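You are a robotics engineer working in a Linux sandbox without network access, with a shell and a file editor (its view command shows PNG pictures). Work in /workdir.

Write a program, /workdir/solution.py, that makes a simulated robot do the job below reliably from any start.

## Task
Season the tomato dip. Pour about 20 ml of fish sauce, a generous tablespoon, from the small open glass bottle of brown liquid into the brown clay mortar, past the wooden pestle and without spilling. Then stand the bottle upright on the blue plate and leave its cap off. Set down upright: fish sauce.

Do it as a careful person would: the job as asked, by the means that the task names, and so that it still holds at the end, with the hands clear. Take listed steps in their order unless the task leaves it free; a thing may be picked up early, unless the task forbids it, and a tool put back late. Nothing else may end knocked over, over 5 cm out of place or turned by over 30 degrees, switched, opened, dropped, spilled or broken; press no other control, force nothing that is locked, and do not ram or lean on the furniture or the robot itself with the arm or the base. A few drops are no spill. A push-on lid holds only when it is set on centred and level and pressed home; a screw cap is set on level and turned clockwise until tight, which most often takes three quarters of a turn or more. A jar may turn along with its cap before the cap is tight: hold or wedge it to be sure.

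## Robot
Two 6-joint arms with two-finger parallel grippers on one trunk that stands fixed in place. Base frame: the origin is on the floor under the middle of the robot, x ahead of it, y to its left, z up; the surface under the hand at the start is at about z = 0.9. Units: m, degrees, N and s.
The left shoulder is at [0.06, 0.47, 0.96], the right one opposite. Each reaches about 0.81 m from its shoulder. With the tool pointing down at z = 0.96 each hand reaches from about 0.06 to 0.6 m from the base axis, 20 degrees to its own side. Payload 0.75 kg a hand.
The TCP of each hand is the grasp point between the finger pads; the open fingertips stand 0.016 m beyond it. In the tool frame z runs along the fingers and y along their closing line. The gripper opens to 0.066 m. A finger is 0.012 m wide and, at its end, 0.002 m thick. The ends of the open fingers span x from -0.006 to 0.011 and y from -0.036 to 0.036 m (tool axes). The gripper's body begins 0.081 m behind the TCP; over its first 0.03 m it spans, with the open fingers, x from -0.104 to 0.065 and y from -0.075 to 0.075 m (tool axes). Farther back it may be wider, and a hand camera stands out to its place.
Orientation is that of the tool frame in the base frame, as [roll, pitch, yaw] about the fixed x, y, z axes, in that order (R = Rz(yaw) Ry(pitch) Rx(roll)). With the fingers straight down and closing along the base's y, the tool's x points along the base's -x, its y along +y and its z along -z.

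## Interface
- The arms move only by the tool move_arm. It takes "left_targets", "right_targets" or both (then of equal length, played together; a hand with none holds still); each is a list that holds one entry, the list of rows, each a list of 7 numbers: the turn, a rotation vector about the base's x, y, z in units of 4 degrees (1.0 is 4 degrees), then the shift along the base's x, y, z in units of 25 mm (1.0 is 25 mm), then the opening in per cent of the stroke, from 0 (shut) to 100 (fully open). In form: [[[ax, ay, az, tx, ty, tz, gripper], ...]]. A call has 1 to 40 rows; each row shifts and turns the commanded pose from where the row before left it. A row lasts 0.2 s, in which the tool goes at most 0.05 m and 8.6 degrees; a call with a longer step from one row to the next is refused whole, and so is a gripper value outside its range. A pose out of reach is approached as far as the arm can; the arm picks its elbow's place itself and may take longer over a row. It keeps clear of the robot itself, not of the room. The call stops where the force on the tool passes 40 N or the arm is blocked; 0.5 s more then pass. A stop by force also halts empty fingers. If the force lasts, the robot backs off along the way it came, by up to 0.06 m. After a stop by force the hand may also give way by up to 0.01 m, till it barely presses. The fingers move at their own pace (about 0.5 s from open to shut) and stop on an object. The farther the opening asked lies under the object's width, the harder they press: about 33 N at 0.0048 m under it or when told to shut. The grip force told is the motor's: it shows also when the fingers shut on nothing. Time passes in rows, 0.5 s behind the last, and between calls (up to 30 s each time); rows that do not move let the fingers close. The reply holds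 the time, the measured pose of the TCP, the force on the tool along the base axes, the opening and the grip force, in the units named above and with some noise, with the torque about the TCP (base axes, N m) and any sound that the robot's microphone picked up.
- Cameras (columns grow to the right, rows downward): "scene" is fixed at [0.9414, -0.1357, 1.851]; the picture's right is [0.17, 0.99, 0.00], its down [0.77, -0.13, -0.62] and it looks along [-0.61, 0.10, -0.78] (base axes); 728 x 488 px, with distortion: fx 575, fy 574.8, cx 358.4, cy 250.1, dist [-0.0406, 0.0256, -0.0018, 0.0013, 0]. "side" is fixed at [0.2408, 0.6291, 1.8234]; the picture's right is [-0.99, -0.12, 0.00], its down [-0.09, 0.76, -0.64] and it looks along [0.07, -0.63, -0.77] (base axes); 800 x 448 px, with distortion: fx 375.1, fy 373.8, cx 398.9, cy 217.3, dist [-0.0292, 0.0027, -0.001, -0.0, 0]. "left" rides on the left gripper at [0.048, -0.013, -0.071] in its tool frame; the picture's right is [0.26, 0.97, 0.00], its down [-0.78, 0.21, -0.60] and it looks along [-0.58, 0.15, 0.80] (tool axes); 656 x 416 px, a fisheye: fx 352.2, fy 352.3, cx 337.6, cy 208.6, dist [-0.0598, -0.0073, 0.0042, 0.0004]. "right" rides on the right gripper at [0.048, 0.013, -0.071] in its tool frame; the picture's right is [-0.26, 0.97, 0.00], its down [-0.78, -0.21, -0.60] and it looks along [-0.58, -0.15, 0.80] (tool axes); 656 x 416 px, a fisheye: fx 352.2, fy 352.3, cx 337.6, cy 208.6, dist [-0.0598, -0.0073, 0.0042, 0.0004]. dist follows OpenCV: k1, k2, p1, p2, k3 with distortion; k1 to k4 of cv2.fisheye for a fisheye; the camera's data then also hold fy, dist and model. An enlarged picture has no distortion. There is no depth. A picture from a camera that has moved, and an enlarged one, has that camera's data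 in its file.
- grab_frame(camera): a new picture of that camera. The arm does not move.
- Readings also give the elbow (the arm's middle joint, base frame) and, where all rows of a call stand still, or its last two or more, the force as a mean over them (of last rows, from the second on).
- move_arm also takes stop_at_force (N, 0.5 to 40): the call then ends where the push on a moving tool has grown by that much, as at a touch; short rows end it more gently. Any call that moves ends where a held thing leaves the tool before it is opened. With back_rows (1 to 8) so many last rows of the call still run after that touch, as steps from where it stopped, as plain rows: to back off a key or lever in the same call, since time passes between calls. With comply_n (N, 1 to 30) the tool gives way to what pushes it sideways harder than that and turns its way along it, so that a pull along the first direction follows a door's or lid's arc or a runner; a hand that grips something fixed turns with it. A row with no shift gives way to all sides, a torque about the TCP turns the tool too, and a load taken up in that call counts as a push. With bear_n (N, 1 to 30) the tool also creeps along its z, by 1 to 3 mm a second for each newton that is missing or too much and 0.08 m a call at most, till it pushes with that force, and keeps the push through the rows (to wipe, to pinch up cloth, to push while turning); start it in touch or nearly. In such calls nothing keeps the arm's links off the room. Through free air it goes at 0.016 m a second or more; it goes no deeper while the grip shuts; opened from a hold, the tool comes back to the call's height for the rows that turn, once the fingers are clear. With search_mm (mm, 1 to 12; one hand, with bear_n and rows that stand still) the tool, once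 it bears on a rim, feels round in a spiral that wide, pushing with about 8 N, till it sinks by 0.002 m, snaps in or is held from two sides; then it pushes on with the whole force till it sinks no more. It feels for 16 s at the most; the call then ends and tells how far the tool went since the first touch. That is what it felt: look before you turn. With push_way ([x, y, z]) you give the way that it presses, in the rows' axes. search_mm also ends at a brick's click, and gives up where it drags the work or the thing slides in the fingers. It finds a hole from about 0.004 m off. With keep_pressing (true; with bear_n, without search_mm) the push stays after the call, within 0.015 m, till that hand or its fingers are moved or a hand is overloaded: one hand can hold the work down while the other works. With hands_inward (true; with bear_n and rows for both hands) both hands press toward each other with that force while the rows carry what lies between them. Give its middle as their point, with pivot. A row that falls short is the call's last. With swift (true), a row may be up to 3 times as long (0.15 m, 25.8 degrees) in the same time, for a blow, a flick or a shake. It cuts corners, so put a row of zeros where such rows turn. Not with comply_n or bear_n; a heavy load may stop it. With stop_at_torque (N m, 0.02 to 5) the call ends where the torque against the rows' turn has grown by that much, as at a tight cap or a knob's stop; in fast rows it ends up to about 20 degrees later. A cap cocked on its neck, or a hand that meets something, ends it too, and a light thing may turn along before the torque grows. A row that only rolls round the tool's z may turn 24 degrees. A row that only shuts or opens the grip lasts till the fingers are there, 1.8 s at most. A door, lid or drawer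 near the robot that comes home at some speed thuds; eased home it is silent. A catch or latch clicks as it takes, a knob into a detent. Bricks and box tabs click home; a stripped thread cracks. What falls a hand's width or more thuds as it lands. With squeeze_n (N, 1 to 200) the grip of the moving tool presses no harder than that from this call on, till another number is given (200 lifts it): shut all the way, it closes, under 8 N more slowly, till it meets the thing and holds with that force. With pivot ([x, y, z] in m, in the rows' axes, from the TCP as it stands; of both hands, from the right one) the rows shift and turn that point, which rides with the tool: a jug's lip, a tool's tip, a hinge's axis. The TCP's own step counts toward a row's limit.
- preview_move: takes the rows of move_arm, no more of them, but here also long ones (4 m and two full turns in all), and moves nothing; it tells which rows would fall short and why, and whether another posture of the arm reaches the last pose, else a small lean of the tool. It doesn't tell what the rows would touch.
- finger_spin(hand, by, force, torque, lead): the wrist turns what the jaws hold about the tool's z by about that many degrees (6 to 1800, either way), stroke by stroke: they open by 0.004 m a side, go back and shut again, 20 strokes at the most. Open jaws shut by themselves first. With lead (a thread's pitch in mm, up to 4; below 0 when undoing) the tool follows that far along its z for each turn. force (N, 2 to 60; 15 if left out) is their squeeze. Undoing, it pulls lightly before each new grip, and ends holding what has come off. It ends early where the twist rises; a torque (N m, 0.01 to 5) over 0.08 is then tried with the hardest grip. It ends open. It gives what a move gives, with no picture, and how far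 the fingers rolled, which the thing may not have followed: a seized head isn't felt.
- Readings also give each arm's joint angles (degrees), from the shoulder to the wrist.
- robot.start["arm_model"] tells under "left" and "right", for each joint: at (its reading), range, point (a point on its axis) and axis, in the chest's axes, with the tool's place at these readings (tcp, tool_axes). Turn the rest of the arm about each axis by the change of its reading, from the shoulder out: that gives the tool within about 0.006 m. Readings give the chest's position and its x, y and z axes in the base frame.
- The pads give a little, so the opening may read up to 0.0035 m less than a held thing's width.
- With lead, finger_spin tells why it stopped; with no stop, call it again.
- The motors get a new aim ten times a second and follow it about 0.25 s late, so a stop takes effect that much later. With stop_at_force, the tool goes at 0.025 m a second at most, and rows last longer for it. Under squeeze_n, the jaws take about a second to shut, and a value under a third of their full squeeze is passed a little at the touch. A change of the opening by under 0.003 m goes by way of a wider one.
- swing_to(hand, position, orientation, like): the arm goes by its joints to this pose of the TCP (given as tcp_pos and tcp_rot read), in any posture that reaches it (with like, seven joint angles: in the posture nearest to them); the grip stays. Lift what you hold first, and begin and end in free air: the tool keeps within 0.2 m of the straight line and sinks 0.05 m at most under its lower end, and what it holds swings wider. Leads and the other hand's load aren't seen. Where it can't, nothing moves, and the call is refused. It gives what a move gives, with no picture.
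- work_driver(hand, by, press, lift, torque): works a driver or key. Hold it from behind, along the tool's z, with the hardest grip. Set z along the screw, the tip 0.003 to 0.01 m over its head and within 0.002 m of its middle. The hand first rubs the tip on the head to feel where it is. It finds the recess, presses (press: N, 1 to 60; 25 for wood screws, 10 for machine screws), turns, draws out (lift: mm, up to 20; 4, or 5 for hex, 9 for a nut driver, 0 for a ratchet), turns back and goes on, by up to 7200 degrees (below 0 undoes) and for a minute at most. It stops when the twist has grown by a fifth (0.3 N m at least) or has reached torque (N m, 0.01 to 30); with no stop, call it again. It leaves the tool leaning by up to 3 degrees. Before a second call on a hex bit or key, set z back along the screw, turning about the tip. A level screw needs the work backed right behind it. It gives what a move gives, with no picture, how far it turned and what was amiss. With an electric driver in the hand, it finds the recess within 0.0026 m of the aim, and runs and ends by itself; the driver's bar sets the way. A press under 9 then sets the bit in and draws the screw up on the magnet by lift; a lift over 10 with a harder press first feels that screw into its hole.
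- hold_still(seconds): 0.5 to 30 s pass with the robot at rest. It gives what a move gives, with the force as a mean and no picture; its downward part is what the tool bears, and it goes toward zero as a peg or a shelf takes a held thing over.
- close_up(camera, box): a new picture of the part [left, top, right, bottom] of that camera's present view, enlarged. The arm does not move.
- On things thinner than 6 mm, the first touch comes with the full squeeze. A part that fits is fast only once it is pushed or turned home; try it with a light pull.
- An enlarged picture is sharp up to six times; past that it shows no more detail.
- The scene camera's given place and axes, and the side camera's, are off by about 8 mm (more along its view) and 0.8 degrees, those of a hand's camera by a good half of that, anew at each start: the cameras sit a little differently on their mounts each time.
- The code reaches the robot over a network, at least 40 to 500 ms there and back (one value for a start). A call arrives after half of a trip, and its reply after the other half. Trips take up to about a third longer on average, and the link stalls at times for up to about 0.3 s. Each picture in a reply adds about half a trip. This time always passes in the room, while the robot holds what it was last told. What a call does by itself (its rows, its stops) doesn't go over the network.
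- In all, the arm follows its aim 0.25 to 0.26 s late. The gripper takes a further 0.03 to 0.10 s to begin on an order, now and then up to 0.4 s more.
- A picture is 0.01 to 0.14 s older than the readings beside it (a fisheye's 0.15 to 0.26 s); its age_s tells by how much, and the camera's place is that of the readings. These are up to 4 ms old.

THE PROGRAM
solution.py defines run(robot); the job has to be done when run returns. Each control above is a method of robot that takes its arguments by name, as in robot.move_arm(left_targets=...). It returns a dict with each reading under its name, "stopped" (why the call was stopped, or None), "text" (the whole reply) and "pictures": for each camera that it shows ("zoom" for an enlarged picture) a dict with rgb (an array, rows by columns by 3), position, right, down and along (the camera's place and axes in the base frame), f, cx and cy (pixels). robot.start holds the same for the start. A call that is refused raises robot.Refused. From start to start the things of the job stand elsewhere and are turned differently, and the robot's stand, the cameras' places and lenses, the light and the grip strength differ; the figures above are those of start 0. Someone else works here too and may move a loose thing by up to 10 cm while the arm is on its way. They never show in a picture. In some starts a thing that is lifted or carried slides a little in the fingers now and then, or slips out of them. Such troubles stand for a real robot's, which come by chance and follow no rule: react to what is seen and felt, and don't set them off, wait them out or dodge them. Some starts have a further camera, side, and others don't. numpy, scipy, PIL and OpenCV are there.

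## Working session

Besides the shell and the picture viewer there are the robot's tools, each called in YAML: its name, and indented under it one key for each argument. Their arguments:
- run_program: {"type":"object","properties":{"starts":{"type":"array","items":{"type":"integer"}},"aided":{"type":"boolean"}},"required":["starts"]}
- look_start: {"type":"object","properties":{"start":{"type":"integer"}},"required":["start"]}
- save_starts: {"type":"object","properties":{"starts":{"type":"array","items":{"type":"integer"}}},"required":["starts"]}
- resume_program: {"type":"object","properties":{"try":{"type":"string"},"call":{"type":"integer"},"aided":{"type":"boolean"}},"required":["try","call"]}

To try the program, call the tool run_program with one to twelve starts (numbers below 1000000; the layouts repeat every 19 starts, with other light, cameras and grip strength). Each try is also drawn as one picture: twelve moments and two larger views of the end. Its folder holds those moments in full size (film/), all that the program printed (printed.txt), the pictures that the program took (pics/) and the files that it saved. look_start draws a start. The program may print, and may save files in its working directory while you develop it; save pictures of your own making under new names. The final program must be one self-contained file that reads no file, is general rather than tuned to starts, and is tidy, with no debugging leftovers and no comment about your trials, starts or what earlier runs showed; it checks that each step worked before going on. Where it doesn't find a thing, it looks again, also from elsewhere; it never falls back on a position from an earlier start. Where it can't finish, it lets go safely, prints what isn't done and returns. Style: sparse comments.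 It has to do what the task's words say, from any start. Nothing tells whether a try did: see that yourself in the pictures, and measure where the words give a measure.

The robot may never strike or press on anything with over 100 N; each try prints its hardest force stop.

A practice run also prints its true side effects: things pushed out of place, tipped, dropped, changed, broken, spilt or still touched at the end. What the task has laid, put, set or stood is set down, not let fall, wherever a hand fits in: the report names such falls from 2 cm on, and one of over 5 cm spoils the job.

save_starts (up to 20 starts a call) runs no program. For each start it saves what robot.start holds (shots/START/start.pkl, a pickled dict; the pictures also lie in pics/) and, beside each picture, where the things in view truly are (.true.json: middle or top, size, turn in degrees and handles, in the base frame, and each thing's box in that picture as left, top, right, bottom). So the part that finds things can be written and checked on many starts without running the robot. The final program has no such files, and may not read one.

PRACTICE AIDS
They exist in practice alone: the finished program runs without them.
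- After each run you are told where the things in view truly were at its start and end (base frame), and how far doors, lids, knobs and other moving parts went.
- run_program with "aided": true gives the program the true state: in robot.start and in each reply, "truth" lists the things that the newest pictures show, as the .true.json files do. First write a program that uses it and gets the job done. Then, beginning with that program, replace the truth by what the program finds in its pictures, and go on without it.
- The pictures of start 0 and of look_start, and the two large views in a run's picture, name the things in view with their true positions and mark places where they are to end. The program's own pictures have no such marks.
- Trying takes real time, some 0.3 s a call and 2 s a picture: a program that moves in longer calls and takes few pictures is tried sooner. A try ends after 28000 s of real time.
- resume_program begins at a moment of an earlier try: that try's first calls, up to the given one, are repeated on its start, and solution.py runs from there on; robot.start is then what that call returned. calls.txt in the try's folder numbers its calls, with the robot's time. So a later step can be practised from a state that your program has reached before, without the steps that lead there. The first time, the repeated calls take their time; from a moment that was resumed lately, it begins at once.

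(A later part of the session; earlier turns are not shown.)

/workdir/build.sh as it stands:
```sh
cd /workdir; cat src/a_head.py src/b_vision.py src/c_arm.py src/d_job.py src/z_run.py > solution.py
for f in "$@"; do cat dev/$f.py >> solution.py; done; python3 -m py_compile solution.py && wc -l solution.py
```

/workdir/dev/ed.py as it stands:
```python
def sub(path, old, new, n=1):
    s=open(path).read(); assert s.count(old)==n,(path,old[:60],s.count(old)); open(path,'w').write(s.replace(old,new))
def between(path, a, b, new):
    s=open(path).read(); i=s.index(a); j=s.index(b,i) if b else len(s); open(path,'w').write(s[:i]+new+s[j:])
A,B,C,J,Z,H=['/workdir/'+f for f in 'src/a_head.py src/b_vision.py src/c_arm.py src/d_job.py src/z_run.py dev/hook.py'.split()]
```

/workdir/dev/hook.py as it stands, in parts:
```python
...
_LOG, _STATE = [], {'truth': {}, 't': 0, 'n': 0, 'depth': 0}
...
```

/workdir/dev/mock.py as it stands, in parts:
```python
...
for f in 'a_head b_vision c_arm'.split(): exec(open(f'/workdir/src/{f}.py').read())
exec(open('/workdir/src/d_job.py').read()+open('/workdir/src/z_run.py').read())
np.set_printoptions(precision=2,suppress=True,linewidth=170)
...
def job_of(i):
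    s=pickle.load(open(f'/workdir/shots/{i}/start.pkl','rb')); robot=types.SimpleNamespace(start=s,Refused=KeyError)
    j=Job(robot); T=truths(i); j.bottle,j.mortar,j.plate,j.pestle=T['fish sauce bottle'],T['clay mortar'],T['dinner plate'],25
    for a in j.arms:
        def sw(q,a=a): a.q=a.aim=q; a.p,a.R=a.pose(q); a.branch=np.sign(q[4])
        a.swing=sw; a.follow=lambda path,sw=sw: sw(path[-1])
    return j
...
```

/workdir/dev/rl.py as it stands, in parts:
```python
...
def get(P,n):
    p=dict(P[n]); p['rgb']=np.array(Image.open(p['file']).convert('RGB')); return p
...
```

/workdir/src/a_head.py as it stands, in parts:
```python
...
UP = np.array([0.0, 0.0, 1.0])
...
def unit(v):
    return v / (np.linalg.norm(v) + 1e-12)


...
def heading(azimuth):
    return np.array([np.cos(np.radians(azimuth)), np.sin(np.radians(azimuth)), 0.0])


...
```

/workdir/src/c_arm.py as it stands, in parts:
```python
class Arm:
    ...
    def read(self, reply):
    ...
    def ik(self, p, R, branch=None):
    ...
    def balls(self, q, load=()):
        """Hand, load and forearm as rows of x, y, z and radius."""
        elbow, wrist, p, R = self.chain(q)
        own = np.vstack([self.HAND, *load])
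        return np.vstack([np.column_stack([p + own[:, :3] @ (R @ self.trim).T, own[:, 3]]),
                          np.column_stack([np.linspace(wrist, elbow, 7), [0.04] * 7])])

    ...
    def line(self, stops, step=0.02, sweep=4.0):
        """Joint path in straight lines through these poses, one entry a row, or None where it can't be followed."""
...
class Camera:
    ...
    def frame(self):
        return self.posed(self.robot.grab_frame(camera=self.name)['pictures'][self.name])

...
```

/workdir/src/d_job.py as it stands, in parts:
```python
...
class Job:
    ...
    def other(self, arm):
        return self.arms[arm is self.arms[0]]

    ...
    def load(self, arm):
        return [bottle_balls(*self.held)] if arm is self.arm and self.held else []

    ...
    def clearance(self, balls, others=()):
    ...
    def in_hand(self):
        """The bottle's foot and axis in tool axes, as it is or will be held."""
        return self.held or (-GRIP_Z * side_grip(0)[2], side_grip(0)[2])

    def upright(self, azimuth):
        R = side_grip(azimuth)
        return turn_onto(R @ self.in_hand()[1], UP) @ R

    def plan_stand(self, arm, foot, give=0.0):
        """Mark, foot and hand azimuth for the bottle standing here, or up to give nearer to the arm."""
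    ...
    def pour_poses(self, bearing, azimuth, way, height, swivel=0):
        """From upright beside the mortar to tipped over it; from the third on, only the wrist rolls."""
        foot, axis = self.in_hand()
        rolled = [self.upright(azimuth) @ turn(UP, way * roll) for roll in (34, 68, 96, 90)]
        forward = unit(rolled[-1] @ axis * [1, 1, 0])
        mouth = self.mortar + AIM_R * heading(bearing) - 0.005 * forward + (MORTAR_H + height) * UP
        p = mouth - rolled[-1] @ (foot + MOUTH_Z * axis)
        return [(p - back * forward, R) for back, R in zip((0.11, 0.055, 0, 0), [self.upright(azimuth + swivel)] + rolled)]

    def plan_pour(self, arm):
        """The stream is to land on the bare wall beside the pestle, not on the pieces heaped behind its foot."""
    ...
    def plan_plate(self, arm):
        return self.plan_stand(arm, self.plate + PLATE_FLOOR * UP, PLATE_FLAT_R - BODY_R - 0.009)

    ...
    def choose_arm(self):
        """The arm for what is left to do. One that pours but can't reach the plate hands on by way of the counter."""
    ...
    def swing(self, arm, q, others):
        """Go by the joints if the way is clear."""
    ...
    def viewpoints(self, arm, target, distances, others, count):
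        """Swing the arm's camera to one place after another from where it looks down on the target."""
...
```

```bash
cd /workdir && cat > dev/aim.py <<'E'
exec(open('/workdir/dev/rl.py').read().split("if __name__")[0])
import re
for d in sorted(sum([glob.glob(f'/workdir/runs/{a}_*') for a in sys.argv[1:]],[])):
    log,P=pickle.load(open(d+'/log.pkl','rb')); tr=open(d+'/trace.txt').read(); R={n:r for n,_,_,r in log}; KW={n:kw for n,_,kw,r in log}
    M=[t for n in R for t in R[n].get('truth') or [] if t['name']=='clay mortar']
    if not M: continue
    M=np.array(M[0]['centre']); s=''
    plans=[(int(m[1]),m[2].split()) for m in re.finditer(r'\[ *(\d+) +[\d.]+\] carry_to_mortar \(\) -> \((.*)\)',tr)]
    ends=[int(m[1]) for m in re.finditer(r'\[ *(\d+) +[\d.]+\] trickle',tr)]
    for e in ends:
        n=e-1; cam=KW[n].get('camera')
        b=[t for t in R[n].get('truth') or [] if t['name']=='fish sauce bottle']
        if not b: continue
        def tool(n):
            r=[r for j,nm,kw,r in log if j<n and cam+'_tcp_pos' in r][-1]
            return np.array(r[cam+'_tcp_pos']),Rot.from_euler('xyz',r[cam+'_tcp_rot'],degrees=True).as_matrix()
        k=max(k for k in P if k<n and KW[k]['camera']==cam and 'fit' in P[k]); (p0,R0),(p1,R1)=tool(k),tool(n)
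        ax=R1@R0.T@P[k]['fit'][1]; mouth=np.array(b[0]['centre'])+.0865*ax-M
        pl=[p for j,p in plans if j<n][-1]; A=.052 if d.split('/')[-1]>='028' else .043; back=.005 if A>.05 else .01
        want=A*heading(float(pl[0]))-back*unit(ax*[1,1,0])+(.081+float(pl[3]))*UP
        s+=' %s r%.0f'%(np.round((mouth-want)*1e3).astype(int),np.hypot(*mouth[:2])*1e3)
    print(d.split('/')[-1],s)
E
python3 dev/aim.py 015 016 028; python3 - <<'E'
__name__='x'; exec(open('/workdir/dev/mock.py').read())
for i in range(19):
    j=job_of(i); a=j.choose_arm(); m,f,az=j.plan_plate(a); print(i,a.hand,round(m,2),round(np.linalg.norm((f-j.plate)[:2]),3),az,'centre',round(j.plan_stand(a,j.plate+.009*UP)[0],2),end=' | ')
E
grep -E "locate  -> None bottle" runs/028_start100/trace.txt | tail -1
```

```text
015_start40  [1 2 6] r46 [1 2 3] r45 [1 1 3] r45
015_start41  [ 4 -7  4] r43 [ 3 -8  3] r42 [-2 -4  1] r49
015_start43  [  5 -11   7] r36 [  4 -11   8] r38 [  3 -10  -1] r39
015_start45  [-1  4 13] r49 [ 0  1 -1] r46
015_start46  [ -5 -13  -4] r47 [ -7 -10   0] r50
015_start48  [-2  2  7] r49 [ -1   1 -13] r48 [ -1   2 -10] r48
015_start49  [0 2 7] r50 [-3 -2  8] r50 [-3 -3 12] r49
015_start8  [-1 -8 -8] r45 [  0 -11  -8] r43
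016_start41  [ 2 -7  4] r43 [ -1 -10  -3] r43 [ 3 -8 -4] r43 [ 4 -7 -1] r42 [ 3 -8  0] r43 [ 2 -8 -1] r43 [ 5 -6 -6] r42
016_start46  [-7 -8  8] r50 [-7 -8  0] r51
016_start49  [-4  3 -1] r53 [-2  0 -3] r49
016_start50  [0 3 9] r51 [-2  0 -8] r50 [-4 -1 -1] r51 [-1 -3 -1] r47
016_start52  [ 2 15  5] r54 [ 3 11  1] r50 [ 4 12  7] r51 [ 0  9 -1] r51 [ 0 13  4] r54 [1 9 0] r51
016_start53  [ 2  0 -6] r44 [ 1 -2 -2] r44 [ 2 -1  4] r44
016_start54  [-4 -4  6] r49 [-4 -4  0] r49 [ -8  -2 -12] r53 [-9 -2 -2] r54 [-5 -1  3] r52 [-3 -5  2] r48 [-5 -5 -2] r49 [-7 -1  2] r54
016_start55  [ 1  4 10] r53 [0 1 1] r50 [ 2  1 -9] r49 [2 7 0] r54
016_start56  [ 1 -3  6] r46 [ 2 -3  3] r45 [-1 -4 -4] r47 [ -2   3 -11] r51 [ 2 -1  1] r46 [ 0 -2  2] r47 [0 0 3] r48 [-1 -1  2] r48 [-2  4 -7] r52
016_start58  [ 4  2 10] r46 [5 4 9] r46 [1 5 8] r50 [ 2  2 -1] r47
028_start100  [  5 -18  -3] r39 [  5 -14  -3] r43 [  7 -17  -6] r40 [  7 -18  -3] r39
028_start101  [-6 -1 15] r56 [-3  5  3] r63 [-2 -1  6] r56
028_start103  [-4 -7 10] r51 [-4 -6 -9] r52 [-3 -9  2] r49 [ -4 -10  -7] r48 [ 0 -7 -6] r50
028_start105  [ 5  2 -6] r57 [ 5  3 -6] r59 [  0   7 -11] r63
028_start107  [ 2 -1 11] r56 [ 1  1 -6] r58 [ 0 10  1] r67 [-3  6 -9] r63
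028_start109  [ 5 15  3] r72 [ 4 19  1] r76 [ 5 21 -4] r77
0 right 0.22 0.03 55 centre -inf | 1 right 0.22 0.03 50 centre -inf | 2 right 1.44 0.0 35 centre 1.44 | 3 right 1.32 0.0 40 centre 1.32 | 4 right 0.25 0.03 50 centre -inf | 5 right 0.31 0.03 45 centre -inf | 6 left 1.61 0.0 20 centre 1.61 | 7 left 1.61 0.0 20 centre 1.61 | 8 left 1.61 0.0 20 centre 1.61 | 9 right 1.15 0.0 45 centre 1.15 | 10 left 1.51 0.0 25 centre 1.51 | 11 right 1.34 0.0 40 centre 1.34 | 12 right 1.45 0.0 25 centre 1.45 | 13 right 1.5 0.0 30 centre 1.5 | 14 right 1.55 0.0 25 centre 1.55 | 15 right 1.4 0.0 30 centre 1.4 | 16 right 1.28 0.0 40 centre 1.28 | 17 right 1.25 0.0 30 centre 1.25 | 18 right 1.34 0.0 35 centre 1.34 | [254 269.7] locate  -> None bottle [0.4185 0.1527 0.8912] TRUE [0.412, 0.181, 0.993] tilt 0 z [0.906, 1.079]
```

```bash
cd /workdir && cat > dev/mock5.py <<'E'
__name__='x'; exec(open('/workdir/dev/mock.py').read())
import inspect
src=open('/workdir/src/d_job.py').read()+open('/workdir/src/z_run.py').read()
for backs in ('(0.11, 0.055, 0, 0)','(0.07, 0.035, 0, 0)','(0.05, 0.025, 0, 0)'):
  exec(src.replace('(0.11, 0.055, 0, 0)',backs)); print(backs)
  for i in (6,0,5,12,13,17):
    s=''
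    for dm in ((0,0),(.03,.03),(-.03,.03),(0,-.05),(0,.08)):
        j=job_of(i); j.pestle=15; j.mortar=j.mortar+[*dm,0]
        try: a=j.choose_arm()
        except Failed: s+=' | none'; continue
        m,pl=j.plan_pour(a); P=j.pour_poses(*pl); j.arm=a; j.held=j.in_hand(); a.swing(a.ik(*P[0])); free=j.other(a)
        postures=[a.ik(*p) for p in P]; sweep=np.vstack([a.balls(q,j.load(a)) for q in postures]); target=a.p+a.R@(j.held[0]+.075*j.held[1])
        n=len(list(j.viewpoints(free,target,(.26,.32,.38),[sweep],4)))
        s+=f' | {a.hand[0]} m {m:.2f} sw {pl[-1]:.0f} cl {j.clearance(a.balls(a.q,j.load(a)))*1e3:.0f} views {n}'
    print(i,s)
E
python3 dev/mock5.py
```

```text
(0.11, 0.055, 0, 0)
6  | l m 1.03 sw -30 cl 124 views 1 | l m 0.91 sw -20 cl 123 views 0 | l m 0.97 sw -10 cl 113 views 0 | l m 1.11 sw -30 cl 129 views 2 | none
0  | r m 0.77 sw 20 cl 75 views 4 | r m 0.61 sw 20 cl 73 views 4 | r m 0.78 sw 20 cl 73 views 4 | r m 0.88 sw 20 cl 75 views 4 | l m 0.34 sw -10 cl 112 views 2
5  | r m 0.62 sw 20 cl 73 views 4 | r m 0.40 sw 10 cl 81 views 4 | none | r m 0.85 sw 10 cl 84 views 4 | none
12  | r m 0.87 sw 20 cl 75 views 4 | r m 0.56 sw 10 cl 84 views 4 | none | r m 0.95 sw 20 cl 75 views 2 | none
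13  | r m 0.79 sw 20 cl 75 views 4 | r m 0.63 sw 20 cl 75 views 4 | r m 0.81 sw 20 cl 75 views 4 | r m 0.83 sw 20 cl 75 views 3 | r m 0.57 sw 20 cl 73 views 4
17  | r m 0.72 sw 10 cl 84 views 4 | r m 0.47 sw 20 cl 73 views 4 | r m 0.75 sw 20 cl 73 views 4 | r m 0.84 sw 20 cl 75 views 4 | r m 0.40 sw 20 cl 72 views 4
(0.07, 0.035, 0, 0)
6  | l m 1.11 sw -30 cl 92 views 1 | l m 0.99 sw -20 cl 89 views 0 | l m 1.07 sw -20 cl 88 views 1 | l m 1.16 sw -30 cl 92 views 3 | none
0  | r m 0.87 sw 20 cl 53 views 4 | r m 0.69 sw 10 cl 59 views 4 | r m 0.89 sw 30 cl 40 views 4 | r m 0.90 sw 20 cl 53 views 3 | l m 0.42 sw -20 cl 87 views 2
5  | r m 0.86 sw 20 cl 52 views 4 | r m 0.55 sw 10 cl 57 views 4 | none | r m 0.97 sw 20 cl 53 views 4 | none
12  | r m 0.96 sw 20 cl 54 views 3 | r m 0.82 sw 20 cl 53 views 3 | none | r m 1.01 sw 20 cl 54 views 2 | none
13  | r m 0.85 sw 20 cl 53 views 3 | r m 0.72 sw 20 cl 53 views 3 | r m 0.89 sw 20 cl 53 views 4 | r m 0.85 sw 20 cl 54 views 2 | r m 0.69 sw 20 cl 53 views 4
17  | r m 0.85 sw 20 cl 53 views 4 | r m 0.65 sw 10 cl 59 views 4 | r m 0.87 sw 20 cl 53 views 4 | r m 0.86 sw 10 cl 61 views 3 | r m 0.58 sw 20 cl 52 views 4
(0.05, 0.025, 0, 0)
6  | l m 1.13 sw -30 cl 74 views 2 | l m 1.01 sw -30 cl 74 views 1 | l m 1.10 sw -20 cl 72 views 1 | l m 1.11 sw -30 cl 74 views 3 | none
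0  | r m 0.87 sw 20 cl 40 views 4 | r m 0.73 sw 20 cl 40 views 4 | r m 0.91 sw 20 cl 40 views 4 | r m 0.87 sw 20 cl 40 views 3 | l m 0.44 sw -20 cl 69 views 4
5  | r m 0.89 sw 10 cl 51 views 4 | r m 0.67 sw 20 cl 37 views 4 | none | r m 0.97 sw 20 cl 40 views 3 | none
12  | r m 0.99 sw 20 cl 43 views 2 | r m 0.85 sw 20 cl 40 views 3 | none | r m 0.99 sw 20 cl 43 views 1 | none
13  | r m 0.84 sw 20 cl 40 views 3 | r m 0.72 sw 20 cl 40 views 3 | r m 0.90 sw 20 cl 40 views 3 | r m 0.83 sw 20 cl 43 views 2 | r m 0.73 sw 20 cl 40 views 4
17  | r m 0.86 sw 20 cl 40 views 3 | r m 0.65 sw 10 cl 51 views 4 | r m 0.92 sw 20 cl 40 views 4 | r m 0.83 sw 20 cl 43 views 3 | r m 0.67 sw 20 cl 37 views 4
```

```bash
cd /workdir && cat > dev/mock5.py <<'E'
__name__='x'; exec(open('/workdir/dev/mock.py').read())
src=open('/workdir/src/d_job.py').read()+open('/workdir/src/z_run.py').read()
old="return [(p - back * forward, R) for back, R in zip((0.11, 0.055, 0, 0), [self.upright(azimuth + swivel)] + rolled)]"
assert old in src
for b,dr,inw in ((.07,.05,0),(.07,0,.04),(.07,.04,.03),(.08,.07,.02)):
  exec(src.replace(old,f"away={b}*forward+{dr}*UP+{inw}*heading(azimuth); return [(p - back * away, R) for back, R in zip((1, .4, 0, 0), [self.upright(azimuth + swivel)] + rolled)]")); print(b,dr,inw)
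  for i in (6,8,0,12,13,17):
    s=''
    for dm in ((0,0),(.03,.03),(0,-.05)):
        j=job_of(i); j.pestle=15; j.mortar=j.mortar+[*dm,0]
        try: a=j.choose_arm()
        except Failed: s+=' | none'; continue
        m,pl=j.plan_pour(a); P=j.pour_poses(*pl); j.arm=a; j.held=j.in_hand(); a.swing(a.ik(*P[0])); free=j.other(a)
        postures=[a.ik(*p) for p in P]; sweep=np.vstack([a.balls(q,j.load(a)) for q in postures]); target=a.p+a.R@(j.held[0]+.075*j.held[1])
        n=len(list(j.viewpoints(free,target,(.26,.32,.38),[sweep],4))); path=a.line(P[1:3])
        s+=f' | {a.hand[0]} m {m:.2f} az {pl[1]} sw {pl[-1]:.0f} cl {min(j.clearance(a.balls(q,j.load(a))) for q in path)*1e3:.0f} views {n}'
    print(i,s)
E
python3 dev/mock5.py
```

```text
0.07 0.05 0
6  | l m 0.95 az 10 sw -30 cl 22 views 2 | l m 0.83 az 10 sw -30 cl 22 views 1 | l m 1.01 az 10 sw -30 cl 22 views 3
8  | l m 0.89 az 10 sw -30 cl 22 views 3 | l m 0.77 az 10 sw -30 cl 22 views 1 | l m 0.94 az 10 sw -30 cl 22 views 3
0  | r m 0.72 az 10 sw 10 cl 22 views 4 | r m 0.58 az 10 sw 10 cl 22 views 4 | r m 0.74 az 10 sw 10 cl 22 views 4
12  | r m 0.84 az 0 sw 10 cl 24 views 3 | r m 0.70 az 10 sw 10 cl 22 views 4 | r m 0.87 az 0 sw 10 cl 24 views 2
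13  | r m 0.69 az 10 sw 10 cl 22 views 4 | r m 0.57 az 10 sw 10 cl 22 views 4 | r m 0.70 az 10 sw 10 cl 22 views 4
17  | r m 0.72 az 10 sw 10 cl 22 views 4 | r m 0.52 az 10 sw 10 cl 22 views 4 | r m 0.72 az 10 sw 10 cl 22 views 3
0.07 0 0.04
6  | l m 1.17 az 0 sw -20 cl 28 views 2 | l m 1.06 az 10 sw -30 cl 26 views 1 | l m 1.23 az 0 sw -20 cl 28 views 3
8  | l m 1.13 az 10 sw -30 cl 26 views 3 | l m 1.01 az 10 sw -30 cl 26 views 1 | l m 1.20 az 10 sw -40 cl 26 views 3
0  | r m 0.98 az 10 sw 20 cl 26 views 4 | r m 0.84 az 10 sw 20 cl 26 views 4 | r m 1.01 az 10 sw 20 cl 26 views 3
12  | r m 1.07 az 0 sw 20 cl 28 views 3 | r m 0.93 az 10 sw 20 cl 26 views 3 | r m 1.13 az 0 sw 20 cl 28 views 2
13  | r m 0.96 az 10 sw 20 cl 26 views 3 | r m 0.83 az 10 sw 20 cl 26 views 4 | r m 0.96 az 0 sw 20 cl 28 views 3
17  | r m 0.98 az 10 sw 20 cl 26 views 4 | r m 0.79 az 10 sw 20 cl 26 views 4 | r m 0.98 az 10 sw 20 cl 26 views 3
0.07 0.04 0.03
6  | l m 1.08 az 0 sw -20 cl 27 views 3 | l m 0.95 az 10 sw -30 cl 25 views 1 | l m 1.14 az 10 sw -40 cl 25 views 3
8  | l m 1.02 az 10 sw -30 cl 25 views 3 | l m 0.90 az 10 sw -30 cl 25 views 2 | l m 1.09 az 10 sw -40 cl 25 views 3
0  | r m 0.87 az 10 sw 20 cl 25 views 4 | r m 0.74 az 10 sw 20 cl 25 views 4 | r m 0.90 az 10 sw 20 cl 25 views 4
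12  | r m 0.98 az 0 sw 20 cl 27 views 3 | r m 0.83 az 10 sw 10 cl 25 views 3 | r m 1.03 az 0 sw 20 cl 27 views 3
13  | r m 0.84 az 10 sw 20 cl 25 views 4 | r m 0.72 az 10 sw 20 cl 25 views 4 | r m 0.86 az 0 sw 20 cl 27 views 3
17  | r m 0.87 az 10 sw 20 cl 25 views 4 | r m 0.72 az 10 sw 20 cl 25 views 4 | r m 0.87 az 0 sw 20 cl 27 views 3
0.08 0.07 0.02
6  | l m 1.00 az 0 sw -20 cl 26 views 3 | l m 0.88 az 10 sw -30 cl 23 views 1 | l m 1.10 az 10 sw -40 cl 23 views 3
8  | l m 0.95 az 10 sw -30 cl 23 views 3 | l m 0.82 az 10 sw -30 cl 23 views 1 | l m 1.02 az 10 sw -40 cl 23 views 2
0  | r m 0.79 az 10 sw 20 cl 22 views 4 | r m 0.66 az 10 sw 20 cl 22 views 4 | r m 0.83 az 10 sw 20 cl 22 views 4
12  | r m 0.91 az 0 sw 20 cl 25 views 3 | r m 0.75 az 10 sw 10 cl 23 views 4 | r m 0.96 az 0 sw 20 cl 25 views 3
13  | r m 0.77 az 10 sw 20 cl 22 views 4 | r m 0.64 az 10 sw 20 cl 22 views 4 | r m 0.79 az 0 sw 20 cl 25 views 4
17  | r m 0.80 az 10 sw 20 cl 22 views 4 | r m 0.63 az 10 sw 20 cl 22 views 4 | r m 0.81 az 10 sw 10 cl 23 views 4
```

```bash
cd /workdir && python3 - <<'E'
exec(open('/workdir/dev/ed.py').read())
sub(J,"        return [(p - back * forward, R) for back, R in zip((0.11, 0.055, 0, 0), [self.upright(azimuth + swivel)] + rolled)]",
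"""        beside = -0.07 * forward - 0.03 * heading(azimuth) - 0.04 * UP
        return list(zip(p + np.outer((1, 0.4, 0, 0), beside), [self.upright(azimuth + swivel)] + rolled))""")
E
cat > dev/mock5.py <<'E'
__name__='x'; exec(open('/workdir/dev/mock.py').read())
for i in (6,0,12):
    for dm in ((0,0),(.03,.03),(0,.05),(.06,0),(-.06,0),(0,-.1),(.05,-.07),(-.05,-.07)):
      s=''
      for mode in (0,1,2):
        j=job_of(i); j.pestle=15; j.mortar=j.mortar+[*dm,0]; j.bottle=j.bottle+[0,max(dm[1],0),0]
        try: a=j.choose_arm()
        except Failed: s+=' | none'; break
        m,pl=j.plan_pour(a); P=j.pour_poses(*pl); j.arm=a; j.held=j.in_hand(); a.swing(a.ik(*P[0])); free=j.other(a)
        postures=[a.ik(*p) for p in P][:1 if mode==1 else 4]; sweep=np.vstack([a.balls(q,j.load(a)) for q in postures]); target=a.p+a.R@(j.held[0]+.075*j.held[1])
        n=len(list(j.viewpoints(free,target,(.26,.32,.38) if mode<2 else (.26,.32,.38,.44),[sweep],4)))
        s+=f' | {a.hand[0]} m {m:.2f} az {pl[1]} sw {pl[-1]:.0f} {np.array(pl[:4])} views {n}' if not mode else f' {n}'
      print(i,dm,s)
E
python3 dev/mock5.py
```

```text
6 (0, 0)  | l m 1.08 az 0 sw -20 [95.    0.    1.    0.06] views 3 3 3
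6 (0.03, 0.03)  | l m 1.03 az 10 sw -30 [95.   10.    1.    0.06] views 1 2 1
6 (0, 0.05)  | l m 1.07 az 0 sw -20 [95.    0.    1.    0.06] views 1 1 1
6 (0.06, 0)  | l m 0.95 az 10 sw -30 [95.   10.    1.    0.06] views 2 2 2
6 (-0.06, 0)  | l m 1.11 az -10 sw -10 [ 95.   -10.     1.     0.06] views 3 3 3
6 (0, -0.1)  | l m 0.90 az -10 sw -20 [ 95.   -10.     1.     0.06] views 3 4 3
6 (0.05, -0.07)  | l m 0.84 az 0 sw -20 [95.    0.    1.    0.06] views 3 3 3
6 (-0.05, -0.07)  | l m 1.13 az -10 sw -20 [ 95.   -10.     1.     0.06] views 3 3 3
0 (0, 0)  | r m 0.87 az 10 sw 20 [95.   10.    1.    0.06] views 4 4 4
0 (0.03, 0.03)  | r m 0.78 az 10 sw 20 [95.   10.    1.    0.06] views 4 4 4
0 (0, 0.05)  | r m 0.86 az 10 sw 20 [95.   10.    1.    0.06] views 4 4 4
0 (0.06, 0)  | r m 0.68 az 10 sw 20 [95.   10.    1.    0.06] views 4 4 4
0 (-0.06, 0)  | r m 1.01 az 10 sw 20 [95.   10.    1.    0.06] views 4 4 4
0 (0, -0.1)  | r m 0.84 az 0 sw 20 [95.    0.    1.    0.06] views 3 3 3
0 (0.05, -0.07)  | r m 0.71 az 0 sw 20 [95.    0.    1.    0.06] views 3 3 3
0 (-0.05, -0.07)  | r m 1.05 az 10 sw 20 [95.   10.    1.    0.06] views 4 4 4
12 (0, 0)  | r m 0.98 az 0 sw 20 [95.    0.    1.    0.06] views 3 3 3
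12 (0.03, 0.03)  | r m 0.89 az 10 sw 10 [95.   10.    1.    0.06] views 3 3 3
12 (0, 0.05)  | r m 0.98 az 10 sw 20 [95.   10.    1.    0.06] views 4 4 4
12 (0.06, 0)  | r m 0.79 az 0 sw 20 [95.    0.    1.    0.06] views 3 3 3
12 (-0.06, 0)  | r m 1.08 az 0 sw 20 [95.    0.    1.    0.06] views 4 4 4
12 (0, -0.1)  | r m 0.94 az 0 sw 10 [95.    0.    1.    0.06] views 2 2 2
12 (0.05, -0.07)  | r m 0.84 az 0 sw 10 [95.    0.    1.    0.06] views 2 2 2
12 (-0.05, -0.07)  | r m 1.16 az 0 sw 20 [95.    0.    1.    0.06] views 3 3 3
```

```bash
cd /workdir && cat > dev/rimhook.py <<'E'


def _grab(self):
    arm = self.arm
    pic = self.eyes[arm].frame()
    pickle.dump(dict(pic=pic, p=arm.p, R=arm.R, held=self.held, mortar=self.mortar, hand=arm.hand, truth=_STATE['truth'], pestle=self.pestle), open('rim.pkl', 'wb'))
    self.poured = 20
    raise SystemExit
Job.trickle = _grab
Job.measure_dose = lambda self, plan: None
_run3 = run
def run(robot):
    try: _run3(robot)
    except SystemExit: pass
E
sh build.sh hook rimhook
```

```text
1213 solution.py
```

run_program:
  starts: [100,101,105,109,103,114,115,122,57]
  aided: true

```text
start 100: the program ran to its end; ended at 56 s after 52 calls; force stops 0; side effects: fish sauce tipped; fish sauce is still touched; picture: runs/029_start100/film.png
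truly, at the start (base frame, m): fish sauce bottle middle [0.456, -0.039, 0.986], turned 22.0 degrees; clay mortar middle [0.52, -0.2, 0.981], turned -90.0 degrees; dinner plate middle [0.432, 0.224, 0.912], turned -174.0 degrees; wooden pestle middle [0.579, -0.173, 1.058], turned -168.0 degrees; kitchen scale tare button middle [0.634, 0.36, 0.919], slid to -0.0 (shut 0.0, open 0.002)
truly, at the end (base frame, m): fish sauce bottle middle [0.524, -0.065, 1.12], turned 6.0 degrees; clay mortar middle [0.52, -0.2, 0.981], turned -90.0 degrees; dinner plate middle [0.432, 0.224, 0.912], turned -174.0 degrees; wooden pestle middle [0.579, -0.173, 1.058], turned -168.0 degrees; roasted tomato middle [0.692, -0.012, 0.925], turned 35.0 degrees; roasted tomato middle [0.69, 0.052, 0.925], turned -20.0 degrees; side plate middle [0.71, 0.02, 0.91], turned -90.0 degrees; roasted tomato middle [0.745, 0.02, 0.926], turned -160.0 degrees; yellow cloth middle [0.717, -0.248, 0.903], its own corners [[0.624, -0.155, 0.903], [0.618, -0.332, 0.903], [0.805, -0.338, 0.906], [0.81, -0.162, 0.903]], 100% lying open; spoon middle [0.69, 0.175, 0.909], turned -2.0 degrees; kitchen scale tare button middle [0.634, 0.36, 0.919], slid to -0.0 (shut 0.0, open 0.002); tongs middle [0.736, 0.285, 0.915], turned 2.0 degrees; burnt chilli middle [0.912, -0.109, 0.903], turned -66.0 degrees
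truly, parts that move: kitchen scale tare button slides from 0 (shut) to 2 (open) mm: -0 at the start, -0 to -0 on the way, -0 at the end; top drawer slides from 0 (shut) to 475 (open) mm: 0 at the start, 0 to 0 on the way, 0 at the end
END 52 55.8 cpu 4.204426246

start 101: the program ran to its end; ended at 54 s after 56 calls; force stops 0; side effects: fish sauce tipped; fish sauce is still touched; picture: runs/029_start101/film.png
truly, at the start (base frame, m): fish sauce bottle middle [0.46, 0.129, 0.986], turned 72.0 degrees; clay mortar middle [0.47, -0.05, 0.981], turned -90.0 degrees; dinner plate middle [0.41, 0.32, 0.912], turned -90.0 degrees; kitchen scale tare button middle [0.584, 0.51, 0.919], slid to -0.0 (shut 0.0, open 0.002)
truly, at the end (base frame, m): fish sauce bottle middle [0.491, 0.089, 1.12], turned 28.0 degrees; clay mortar middle [0.47, -0.05, 0.981], turned -90.0 degrees; dinner plate middle [0.41, 0.32, 0.912], turned -90.0 degrees; wooden pestle middle [0.529, -0.023, 1.058], turned -168.0 degrees; roasted tomato middle [0.642, 0.138, 0.925], turned 35.0 degrees; roasted shallot piece middle [0.496, -0.076, 0.935], turned -5.0 degrees; roasted tomato middle [0.64, 0.202, 0.925], turned -20.0 degrees; side plate middle [0.66, 0.17, 0.91], turned -90.0 degrees; roasted tomato middle [0.695, 0.17, 0.926], turned -160.0 degrees; yellow cloth middle [0.667, -0.098, 0.903], its own corners [[0.574, -0.005, 0.903], [0.568, -0.182, 0.903], [0.755, -0.188, 0.906], [0.76, -0.012, 0.903]], 100% lying open; spoon middle [0.64, 0.325, 0.909], turned -2.0 degrees; burnt chilli middle [0.862, 0.041, 0.903], turned -66.0 degrees; tongs middle [0.686, 0.435, 0.915], turned 2.0 degrees; dip bowl middle [0.88, 0.17, 0.927], turned -90.0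 degrees
truly, parts that move: kitchen scale tare button slides from 0 (shut) to 2 (open) mm: -0 at the start, -0 to -0 on the way, -0 at the end; top drawer slides from 0 (shut) to 475 (open) mm: 0 at the start, 0 to 0 on the way, 0 at the end
END 56 53.6 cpu 4.087324099

start 105: the program ran to its end; ended at 103 s after 82 calls; force stops 0; side effects: fish sauce tipped; fish sauce is still touched; fish sauce does not stay where it was left; picture: runs/029_start105/film.png
truly, at the start (base frame, m): fish sauce bottle middle [0.468, 0.118, 0.986], turned -58.0 degrees; clay mortar middle [0.47, -0.05, 0.981], turned -90.0 degrees; dinner plate middle [0.363, 0.332, 0.912], turned -9.0 degrees; kitchen scale tare button middle [0.584, 0.51, 0.919], slid to -0.0 (shut 0.0, open 0.002)
truly, at the end (base frame, m): fish sauce bottle middle [0.487, 0.092, 1.118], turned -40.0 degrees; clay mortar middle [0.47, -0.05, 0.981], turned -90.0 degrees; dinner plate middle [0.363, 0.332, 0.912], turned -9.0 degrees; wooden pestle middle [0.529, -0.023, 1.058], turned -168.0 degrees; roasted shallot piece middle [0.435, -0.017, 0.951], turned 47.0 degrees; roasted shallot piece middle [0.448, -0.018, 0.944], turned 56.0 degrees; roasted shallot piece middle [0.423, -0.032, 0.953], turned -108.0 degrees; spring onion slice middle [0.436, -0.036, 0.948], turned -168.0 degrees; roasted garlic clove middle [0.444, -0.04, 0.939], turned -132.0 degrees; spring onion slice middle [0.428, -0.048, 0.95], turned -135.0 degrees; roasted garlic clove middle [0.424, -0.049, 0.944], turned -108.0 degrees; spring onion slice middle [0.451, -0.07, 0.951], turned 153.0 degrees; roasted shallot piece middle [0.435, -0.053, 0.937], turned -31.0 degrees; roasted tomato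 middle [0.642, 0.138, 0.925], turned 35.0 degrees; spring onion slice middle [0.44, -0.063, 0.945], turned -137.0 degrees; roasted chilli middle [0.46, -0.054, 0.927], turned -7.0 degrees
truly, parts that move: kitchen scale tare button slides from 0 (shut) to 2 (open) mm: -0 at the start, -0 to -0 on the way, -0 at the end
END 82 102.5 cpu 4.462876539

start 109: the program ran to its end; ended at 64 s after 44 calls; force stops 0; side effects: fish sauce tipped; fish sauce is still touched; picture: runs/029_start109/film.png
truly, at the start (base frame, m): fish sauce bottle middle [0.473, -0.122, 0.986], turned 100.0 degrees; clay mortar middle [0.47, -0.3, 0.981], turned -90.0 degrees; dinner plate middle [0.41, 0.07, 0.912], turned -90.0 degrees; spring onion slice middle [0.428, -0.32, 0.946], turned -126.0 degrees; spring onion slice middle [0.451, -0.32, 0.951], turned 153.0 degrees; roasted shallot piece middle [0.455, -0.325, 0.937], turned -6.0 degrees; roasted shallot piece middle [0.463, -0.338, 0.933], turned -101.0 degrees; roasted chilli middle [0.451, -0.31, 0.932], turned -61.0 degrees; spring onion slice middle [0.481, -0.333, 0.937], turned -93.0 degrees; wooden pestle middle [0.529, -0.273, 1.058], turned -168.0 degrees; roasted shallot piece middle [0.476, -0.333, 0.931], turned -16.0 degrees; spring onion slice middle [0.478, -0.322, 0.938], turned -105.0 degrees; roasted shallot piece middle [0.448, -0.268, 0.944], turned 56.0 degrees; roasted shallot piece middle [0.496, -0.326, 0.935], turned -5.0 degrees; kitchen scale tare button middle [0.584, 0.26, 0.919], slid to -0.0 (shut 0.0, open 0.002); top drawer middle [0.497, -0.5, 0.779], slid to 0.0 (shut 0.0, open 0.475)
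truly, at the end (base frame, m): fish sauce bottle middle [0.495, -0.141, 1.12], turned 107.0 degrees; clay mortar middle [0.47, -0.3, 0.981], turned -90.0 degrees; dinner plate middle [0.41, 0.07, 0.912], turned -90.0 degrees; wooden pestle middle [0.529, -0.273, 1.058], turned -168.0 degrees; roasted shallot piece middle [0.448, -0.268, 0.944], turned 56.0 degrees; roasted tomato middle [0.642, -0.112, 0.925], turned 35.0 degrees; roasted tomato middle [0.64, -0.048, 0.925], turned -20.0 degrees; spring onion slice middle [0.451, -0.32, 0.951], turned 153.0 degrees; roasted chilli middle [0.451, -0.31, 0.932], turned -61.0 degrees; spring onion slice middle [0.478, -0.322, 0.938], turned -105.0 degrees; side plate middle [0.66, -0.08, 0.91], turned -90.0 degrees; spring onion slice middle [0.428, -0.321, 0.946], turned -126.0 degrees; roasted shallot piece middle [0.496, -0.326, 0.935], turned -5.0 degrees; roasted shallot piece middle [0.455, -0.325, 0.937], turned -6.0 degrees; spring onion slice middle [0.481, -0.333, 0.937], turned -93.0 degrees; roasted tomato middle [0.695, -0.08, 0.926], turned -160.0 degrees
truly, parts that move: kitchen scale tare button slides from 0 (shut) to 2 (open) mm: -0 at the start, -0 to -0 on the way, -0 at the end; top drawer slides from 0 (shut) to 475 (open) mm: 0 at the start, 0 to 0 on the way, 0 at the end
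END 44 62.9 cpu 3.497032439

start 103: the program ran to its end; ended at 107 s after 101 calls; force stops 0; side effects: fish sauce tipped; fish sauce is still touched; picture: runs/029_start103/film.png
truly, at the start (base frame, m): fish sauce bottle middle [0.436, 0.123, 0.986], turned 170.0 degrees; clay mortar middle [0.47, -0.05, 0.981], turned -90.0 degrees; dinner plate middle [0.41, 0.32, 0.912], turned -90.0 degrees; kitchen scale tare button middle [0.584, 0.51, 0.919], slid to -0.0 (shut 0.0, open 0.002); tongs middle [0.686, 0.435, 0.915], turned 2.0 degrees
truly, at the end (base frame, m): fish sauce bottle middle [0.469, 0.084, 1.119], turned 170.0 degrees; clay mortar middle [0.47, -0.05, 0.981], turned -90.0 degrees; dinner plate middle [0.41, 0.32, 0.912], turned -90.0 degrees; wooden pestle middle [0.529, -0.023, 1.058], turned -167.0 degrees; roasted shallot piece middle [0.435, -0.017, 0.951], turned 47.0 degrees; roasted shallot piece middle [0.448, -0.018, 0.944], turned 56.0 degrees; roasted shallot piece middle [0.423, -0.032, 0.952], turned -108.0 degrees; spring onion slice middle [0.436, -0.036, 0.948], turned -169.0 degrees; roasted tomato middle [0.642, 0.138, 0.925], turned 35.0 degrees; roasted tomato middle [0.64, 0.202, 0.925], turned -20.0 degrees; side plate middle [0.66, 0.17, 0.91], turned -90.0 degrees; roasted tomato middle [0.695, 0.17, 0.926], turned -160.0 degrees; yellow cloth middle [0.667, -0.098, 0.903], its own corners [[0.574, -0.005, 0.903], [0.568, -0.182, 0.903], [0.755, -0.188, 0.906], [0.76, -0.012, 0.903]], 100% lying open; spoon middle [0.64, 0.325, 0.909], turned -2.0 degrees; tongs middle [0.686, 0.435, 0.915], turned 2.0 degrees; burnt chilli middle [0.862, 0.041, 0.903], turned -66.0 degrees
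truly, parts that move: kitchen scale tare button slides from 0 (shut) to 2 (open) mm: -0 at the start, -0 to -0 on the way, -0 at the end
Trouble: the bottle slid in the fingers.
END 101 106.8 cpu 6.387358419

start 114: the program ran to its end; ended at 65 s after 50 calls; force stops 0; side effects: fish sauce tipped; fish sauce is still touched; picture: runs/029_start114/film.png
truly, at the start (base frame, m): fish sauce bottle middle [0.37, -0.08, 0.986], turned -115.0 degrees; clay mortar middle [0.47, -0.25, 0.981], turned -90.0 degrees; dinner plate middle [0.382, 0.256, 0.912], turned -174.0 degrees; spring onion slice middle [0.428, -0.27, 0.946], turned -126.0 degrees; roasted shallot piece middle [0.44, -0.284, 0.939], turned -49.0 degrees; spring onion slice middle [0.451, -0.27, 0.951], turned 153.0 degrees; roasted chilli middle [0.431, -0.267, 0.939], turned -50.0 degrees; spring onion slice middle [0.44, -0.263, 0.945], turned -137.0 degrees; roasted garlic clove middle [0.424, -0.249, 0.944], turned -108.0 degrees; roasted shallot piece middle [0.455, -0.275, 0.937], turned -6.0 degrees; roasted shallot piece middle [0.423, -0.232, 0.953], turned -108.0 degrees; roasted shallot piece middle [0.435, -0.253, 0.937], turned -31.0 degrees; spring onion slice middle [0.436, -0.236, 0.948], turned -168.0 degrees; roasted chilli middle [0.451, -0.26, 0.932], turned -61.0 degrees; spring onion slice middle [0.478, -0.272, 0.938], turned -105.0 degrees; roasted garlic clove middle [0.444, -0.24, 0.939], turned -131.0 degrees
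truly, at the end (base frame, m): fish sauce bottle middle [0.474, -0.098, 1.121], turned -165.0 degrees; clay mortar middle [0.47, -0.25, 0.981], turned -90.0 degrees; dinner plate middle [0.382, 0.256, 0.912], turned -174.0 degrees; wooden pestle middle [0.529, -0.223, 1.058], turned -168.0 degrees; roasted shallot piece middle [0.435, -0.217, 0.951], turned 47.0 degrees; roasted shallot piece middle [0.448, -0.218, 0.944], turned 56.0 degrees; roasted shallot piece middle [0.423, -0.232, 0.953], turned -108.0 degrees; spring onion slice middle [0.436, -0.236, 0.948], turned -168.0 degrees; roasted garlic clove middle [0.444, -0.24, 0.939], turned -132.0 degrees; roasted garlic clove middle [0.424, -0.249, 0.944], turned -108.0 degrees; roasted shallot piece middle [0.435, -0.253, 0.937], turned -31.0 degrees; spring onion slice middle [0.451, -0.27, 0.951], turned 153.0 degrees; spring onion slice middle [0.44, -0.263, 0.945], turned -137.0 degrees; roasted chilli middle [0.451, -0.26, 0.932], turned -61.0 degrees; roasted chilli middle [0.46, -0.254, 0.927], turned -7.0 degrees; spring onion slice middle [0.428, -0.271, 0.946], turned -126.0 degrees
END 50 63.9 cpu 3.671486459

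start 115: the program ran to its end; ended at 138 s after 111 calls; force stops 0; side effects: fish sauce tipped; fish sauce is still touched; picture: runs/029_start115/film.png
truly, at the start (base frame, m): fish sauce bottle middle [0.512, -0.01, 0.986], turned -101.0 degrees; clay mortar middle [0.52, -0.2, 0.981], turned -90.0 degrees; dinner plate middle [0.428, 0.234, 0.912], turned -3.0 degrees; wooden pestle middle [0.579, -0.173, 1.058], turned -168.0 degrees; kitchen scale tare button middle [0.634, 0.36, 0.919], slid to -0.0 (shut 0.0, open 0.002)
truly, at the end (base frame, m): fish sauce bottle middle [0.522, -0.058, 1.11], turned -149.0 degrees; clay mortar middle [0.52, -0.2, 0.981], turned -90.0 degrees; dinner plate middle [0.428, 0.234, 0.912], turned -3.0 degrees; wooden pestle middle [0.579, -0.173, 1.058], turned -167.0 degrees; roasted tomato middle [0.692, -0.012, 0.925], turned 35.0 degrees; roasted tomato middle [0.69, 0.052, 0.925], turned -20.0 degrees; side plate middle [0.71, 0.02, 0.91], turned -90.0 degrees; roasted tomato middle [0.745, 0.02, 0.926], turned -160.0 degrees; yellow cloth middle [0.717, -0.248, 0.903], its own corners [[0.624, -0.155, 0.903], [0.618, -0.332, 0.903], [0.805, -0.338, 0.906], [0.81, -0.162, 0.903]], 100% lying open; spoon middle [0.69, 0.175, 0.909], turned -2.0 degrees; kitchen scale tare button middle [0.634, 0.36, 0.919], slid to -0.0 (shut 0.0, open 0.002); burnt chilli middle [0.912, -0.109, 0.903], turned -66.0 degrees; tongs middle [0.736, 0.285, 0.915], turned 2.0 degrees
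truly, parts that move: kitchen scale tare button slides from 0 (shut) to 2 (open) mm: -0 at the start, -0 to -0 on the way, -0 at the end; top drawer slides from 0 (shut) to 475 (open) mm: 0 at the start, 0 to 0 on the way, 0 at the end
Trouble: the bottle slid in the fingers.
END 111 137.2 cpu 6.394620239

start 122: the program ran to its end; ended at 54 s after 47 calls; force stops 0; side effects: fish sauce tipped; fish sauce is still touched; picture: runs/029_start122/film.png
truly, at the start (base frame, m): fish sauce bottle middle [0.436, 0.123, 0.986], turned 170.0 degrees; clay mortar middle [0.47, -0.05, 0.981], turned -90.0 degrees; dinner plate middle [0.41, 0.32, 0.912], turned -90.0 degrees; kitchen scale tare button middle [0.584, 0.51, 0.919], slid to -0.0 (shut 0.0, open 0.002); tongs middle [0.686, 0.435, 0.915], turned 2.0 degrees
truly, at the end (base frame, m): fish sauce bottle middle [0.472, 0.1, 1.118], turned 172.0 degrees; clay mortar middle [0.47, -0.05, 0.981], turned -90.0 degrees; dinner plate middle [0.41, 0.32, 0.912], turned -90.0 degrees; wooden pestle middle [0.529, -0.023, 1.058], turned -168.0 degrees; roasted shallot piece middle [0.435, -0.017, 0.951], turned 47.0 degrees; roasted shallot piece middle [0.448, -0.018, 0.944], turned 56.0 degrees; roasted tomato middle [0.642, 0.138, 0.925], turned 35.0 degrees; spring onion slice middle [0.478, -0.072, 0.938], turned -105.0 degrees; roasted shallot piece middle [0.496, -0.076, 0.935], turned -5.0 degrees; roasted tomato middle [0.64, 0.202, 0.925], turned -20.0 degrees; side plate middle [0.66, 0.17, 0.91], turned -90.0 degrees; roasted tomato middle [0.695, 0.17, 0.926], turned -160.0 degrees; yellow cloth middle [0.667, -0.098, 0.903], its own corners [[0.574, -0.005, 0.903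], [0.568, -0.182, 0.903], [0.755, -0.188, 0.906], [0.76, -0.012, 0.903]], 100% lying open; spoon middle [0.64, 0.325, 0.909], turned -2.0 degrees; tongs middle [0.686, 0.435, 0.915], turned 2.0 degrees; burnt chilli middle [0.862, 0.041, 0.903], turned -66.0 degrees
truly, parts that move: kitchen scale tare button slides from 0 (shut) to 2 (open) mm: -0 at the start, -0 to -0 on the way, -0 at the end
END 47 53.9 cpu 3.432553198

start 57: the program ran to its end; ended at 62 s after 44 calls; force stops 0; side effects: fish sauce tipped; fish sauce is still touched; picture: runs/029_start57/film.png
truly, at the start (base frame, m): fish sauce bottle middle [0.37, -0.08, 0.986], turned -115.0 degrees; clay mortar middle [0.47, -0.25, 0.981], turned -90.0 degrees; dinner plate middle [0.382, 0.256, 0.912], turned -174.0 degrees; spring onion slice middle [0.428, -0.27, 0.946], turned -126.0 degrees; spring onion slice middle [0.451, -0.27, 0.951], turned 153.0 degrees; roasted shallot piece middle [0.423, -0.232, 0.953], turned -108.0 degrees; spring onion slice middle [0.436, -0.236, 0.948], turned -168.0 degrees; wooden pestle middle [0.529, -0.223, 1.058], turned -168.0 degrees; kitchen scale tare button middle [0.584, 0.31, 0.919], slid to -0.0 (shut 0.0, open 0.002); top drawer middle [0.497, -0.45, 0.779], slid to 0.0 (shut 0.0, open 0.475)
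truly, at the end (base frame, m): fish sauce bottle middle [0.48, -0.103, 1.125], turned -162.0 degrees; clay mortar middle [0.47, -0.25, 0.981], turned -90.0 degrees; dinner plate middle [0.382, 0.256, 0.912], turned -174.0 degrees; wooden pestle middle [0.529, -0.223, 1.058], turned -168.0 degrees; roasted tomato middle [0.642, -0.062, 0.925], turned 35.0 degrees; roasted tomato middle [0.64, 0.002, 0.925], turned -20.0 degrees; side plate middle [0.66, -0.03, 0.91], turned -90.0 degrees; roasted tomato middle [0.695, -0.03, 0.926], turned -160.0 degrees; yellow cloth middle [0.667, -0.298, 0.903], its own corners [[0.574, -0.205, 0.903], [0.568, -0.382, 0.903], [0.755, -0.388, 0.906], [0.76, -0.212, 0.903]], 100% lying open; spoon middle [0.64, 0.125, 0.909], turned -2.0 degrees; kitchen scale tare button middle [0.584, 0.31, 0.919], slid to -0.0 (shut 0.0, open 0.002); tongs middle [0.686, 0.235, 0.915], turned 2.0 degrees; burnt chilli middle [0.862, -0.159, 0.903], turned -66.0 degrees; dip bowl middle [0.88, -0.03, 0.927], turned -90.0 degrees
truly, parts that move: kitchen scale tare button slides from 0 (shut) to 2 (open) mm: -0 at the start, -0 to -0 on the way, -0 at the end; top drawer slides from 0 (shut) to 475 (open) mm: 0 at the start, 0 to 0 on the way, 0 at the end
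END 44 61.6 cpu 3.361461349
```

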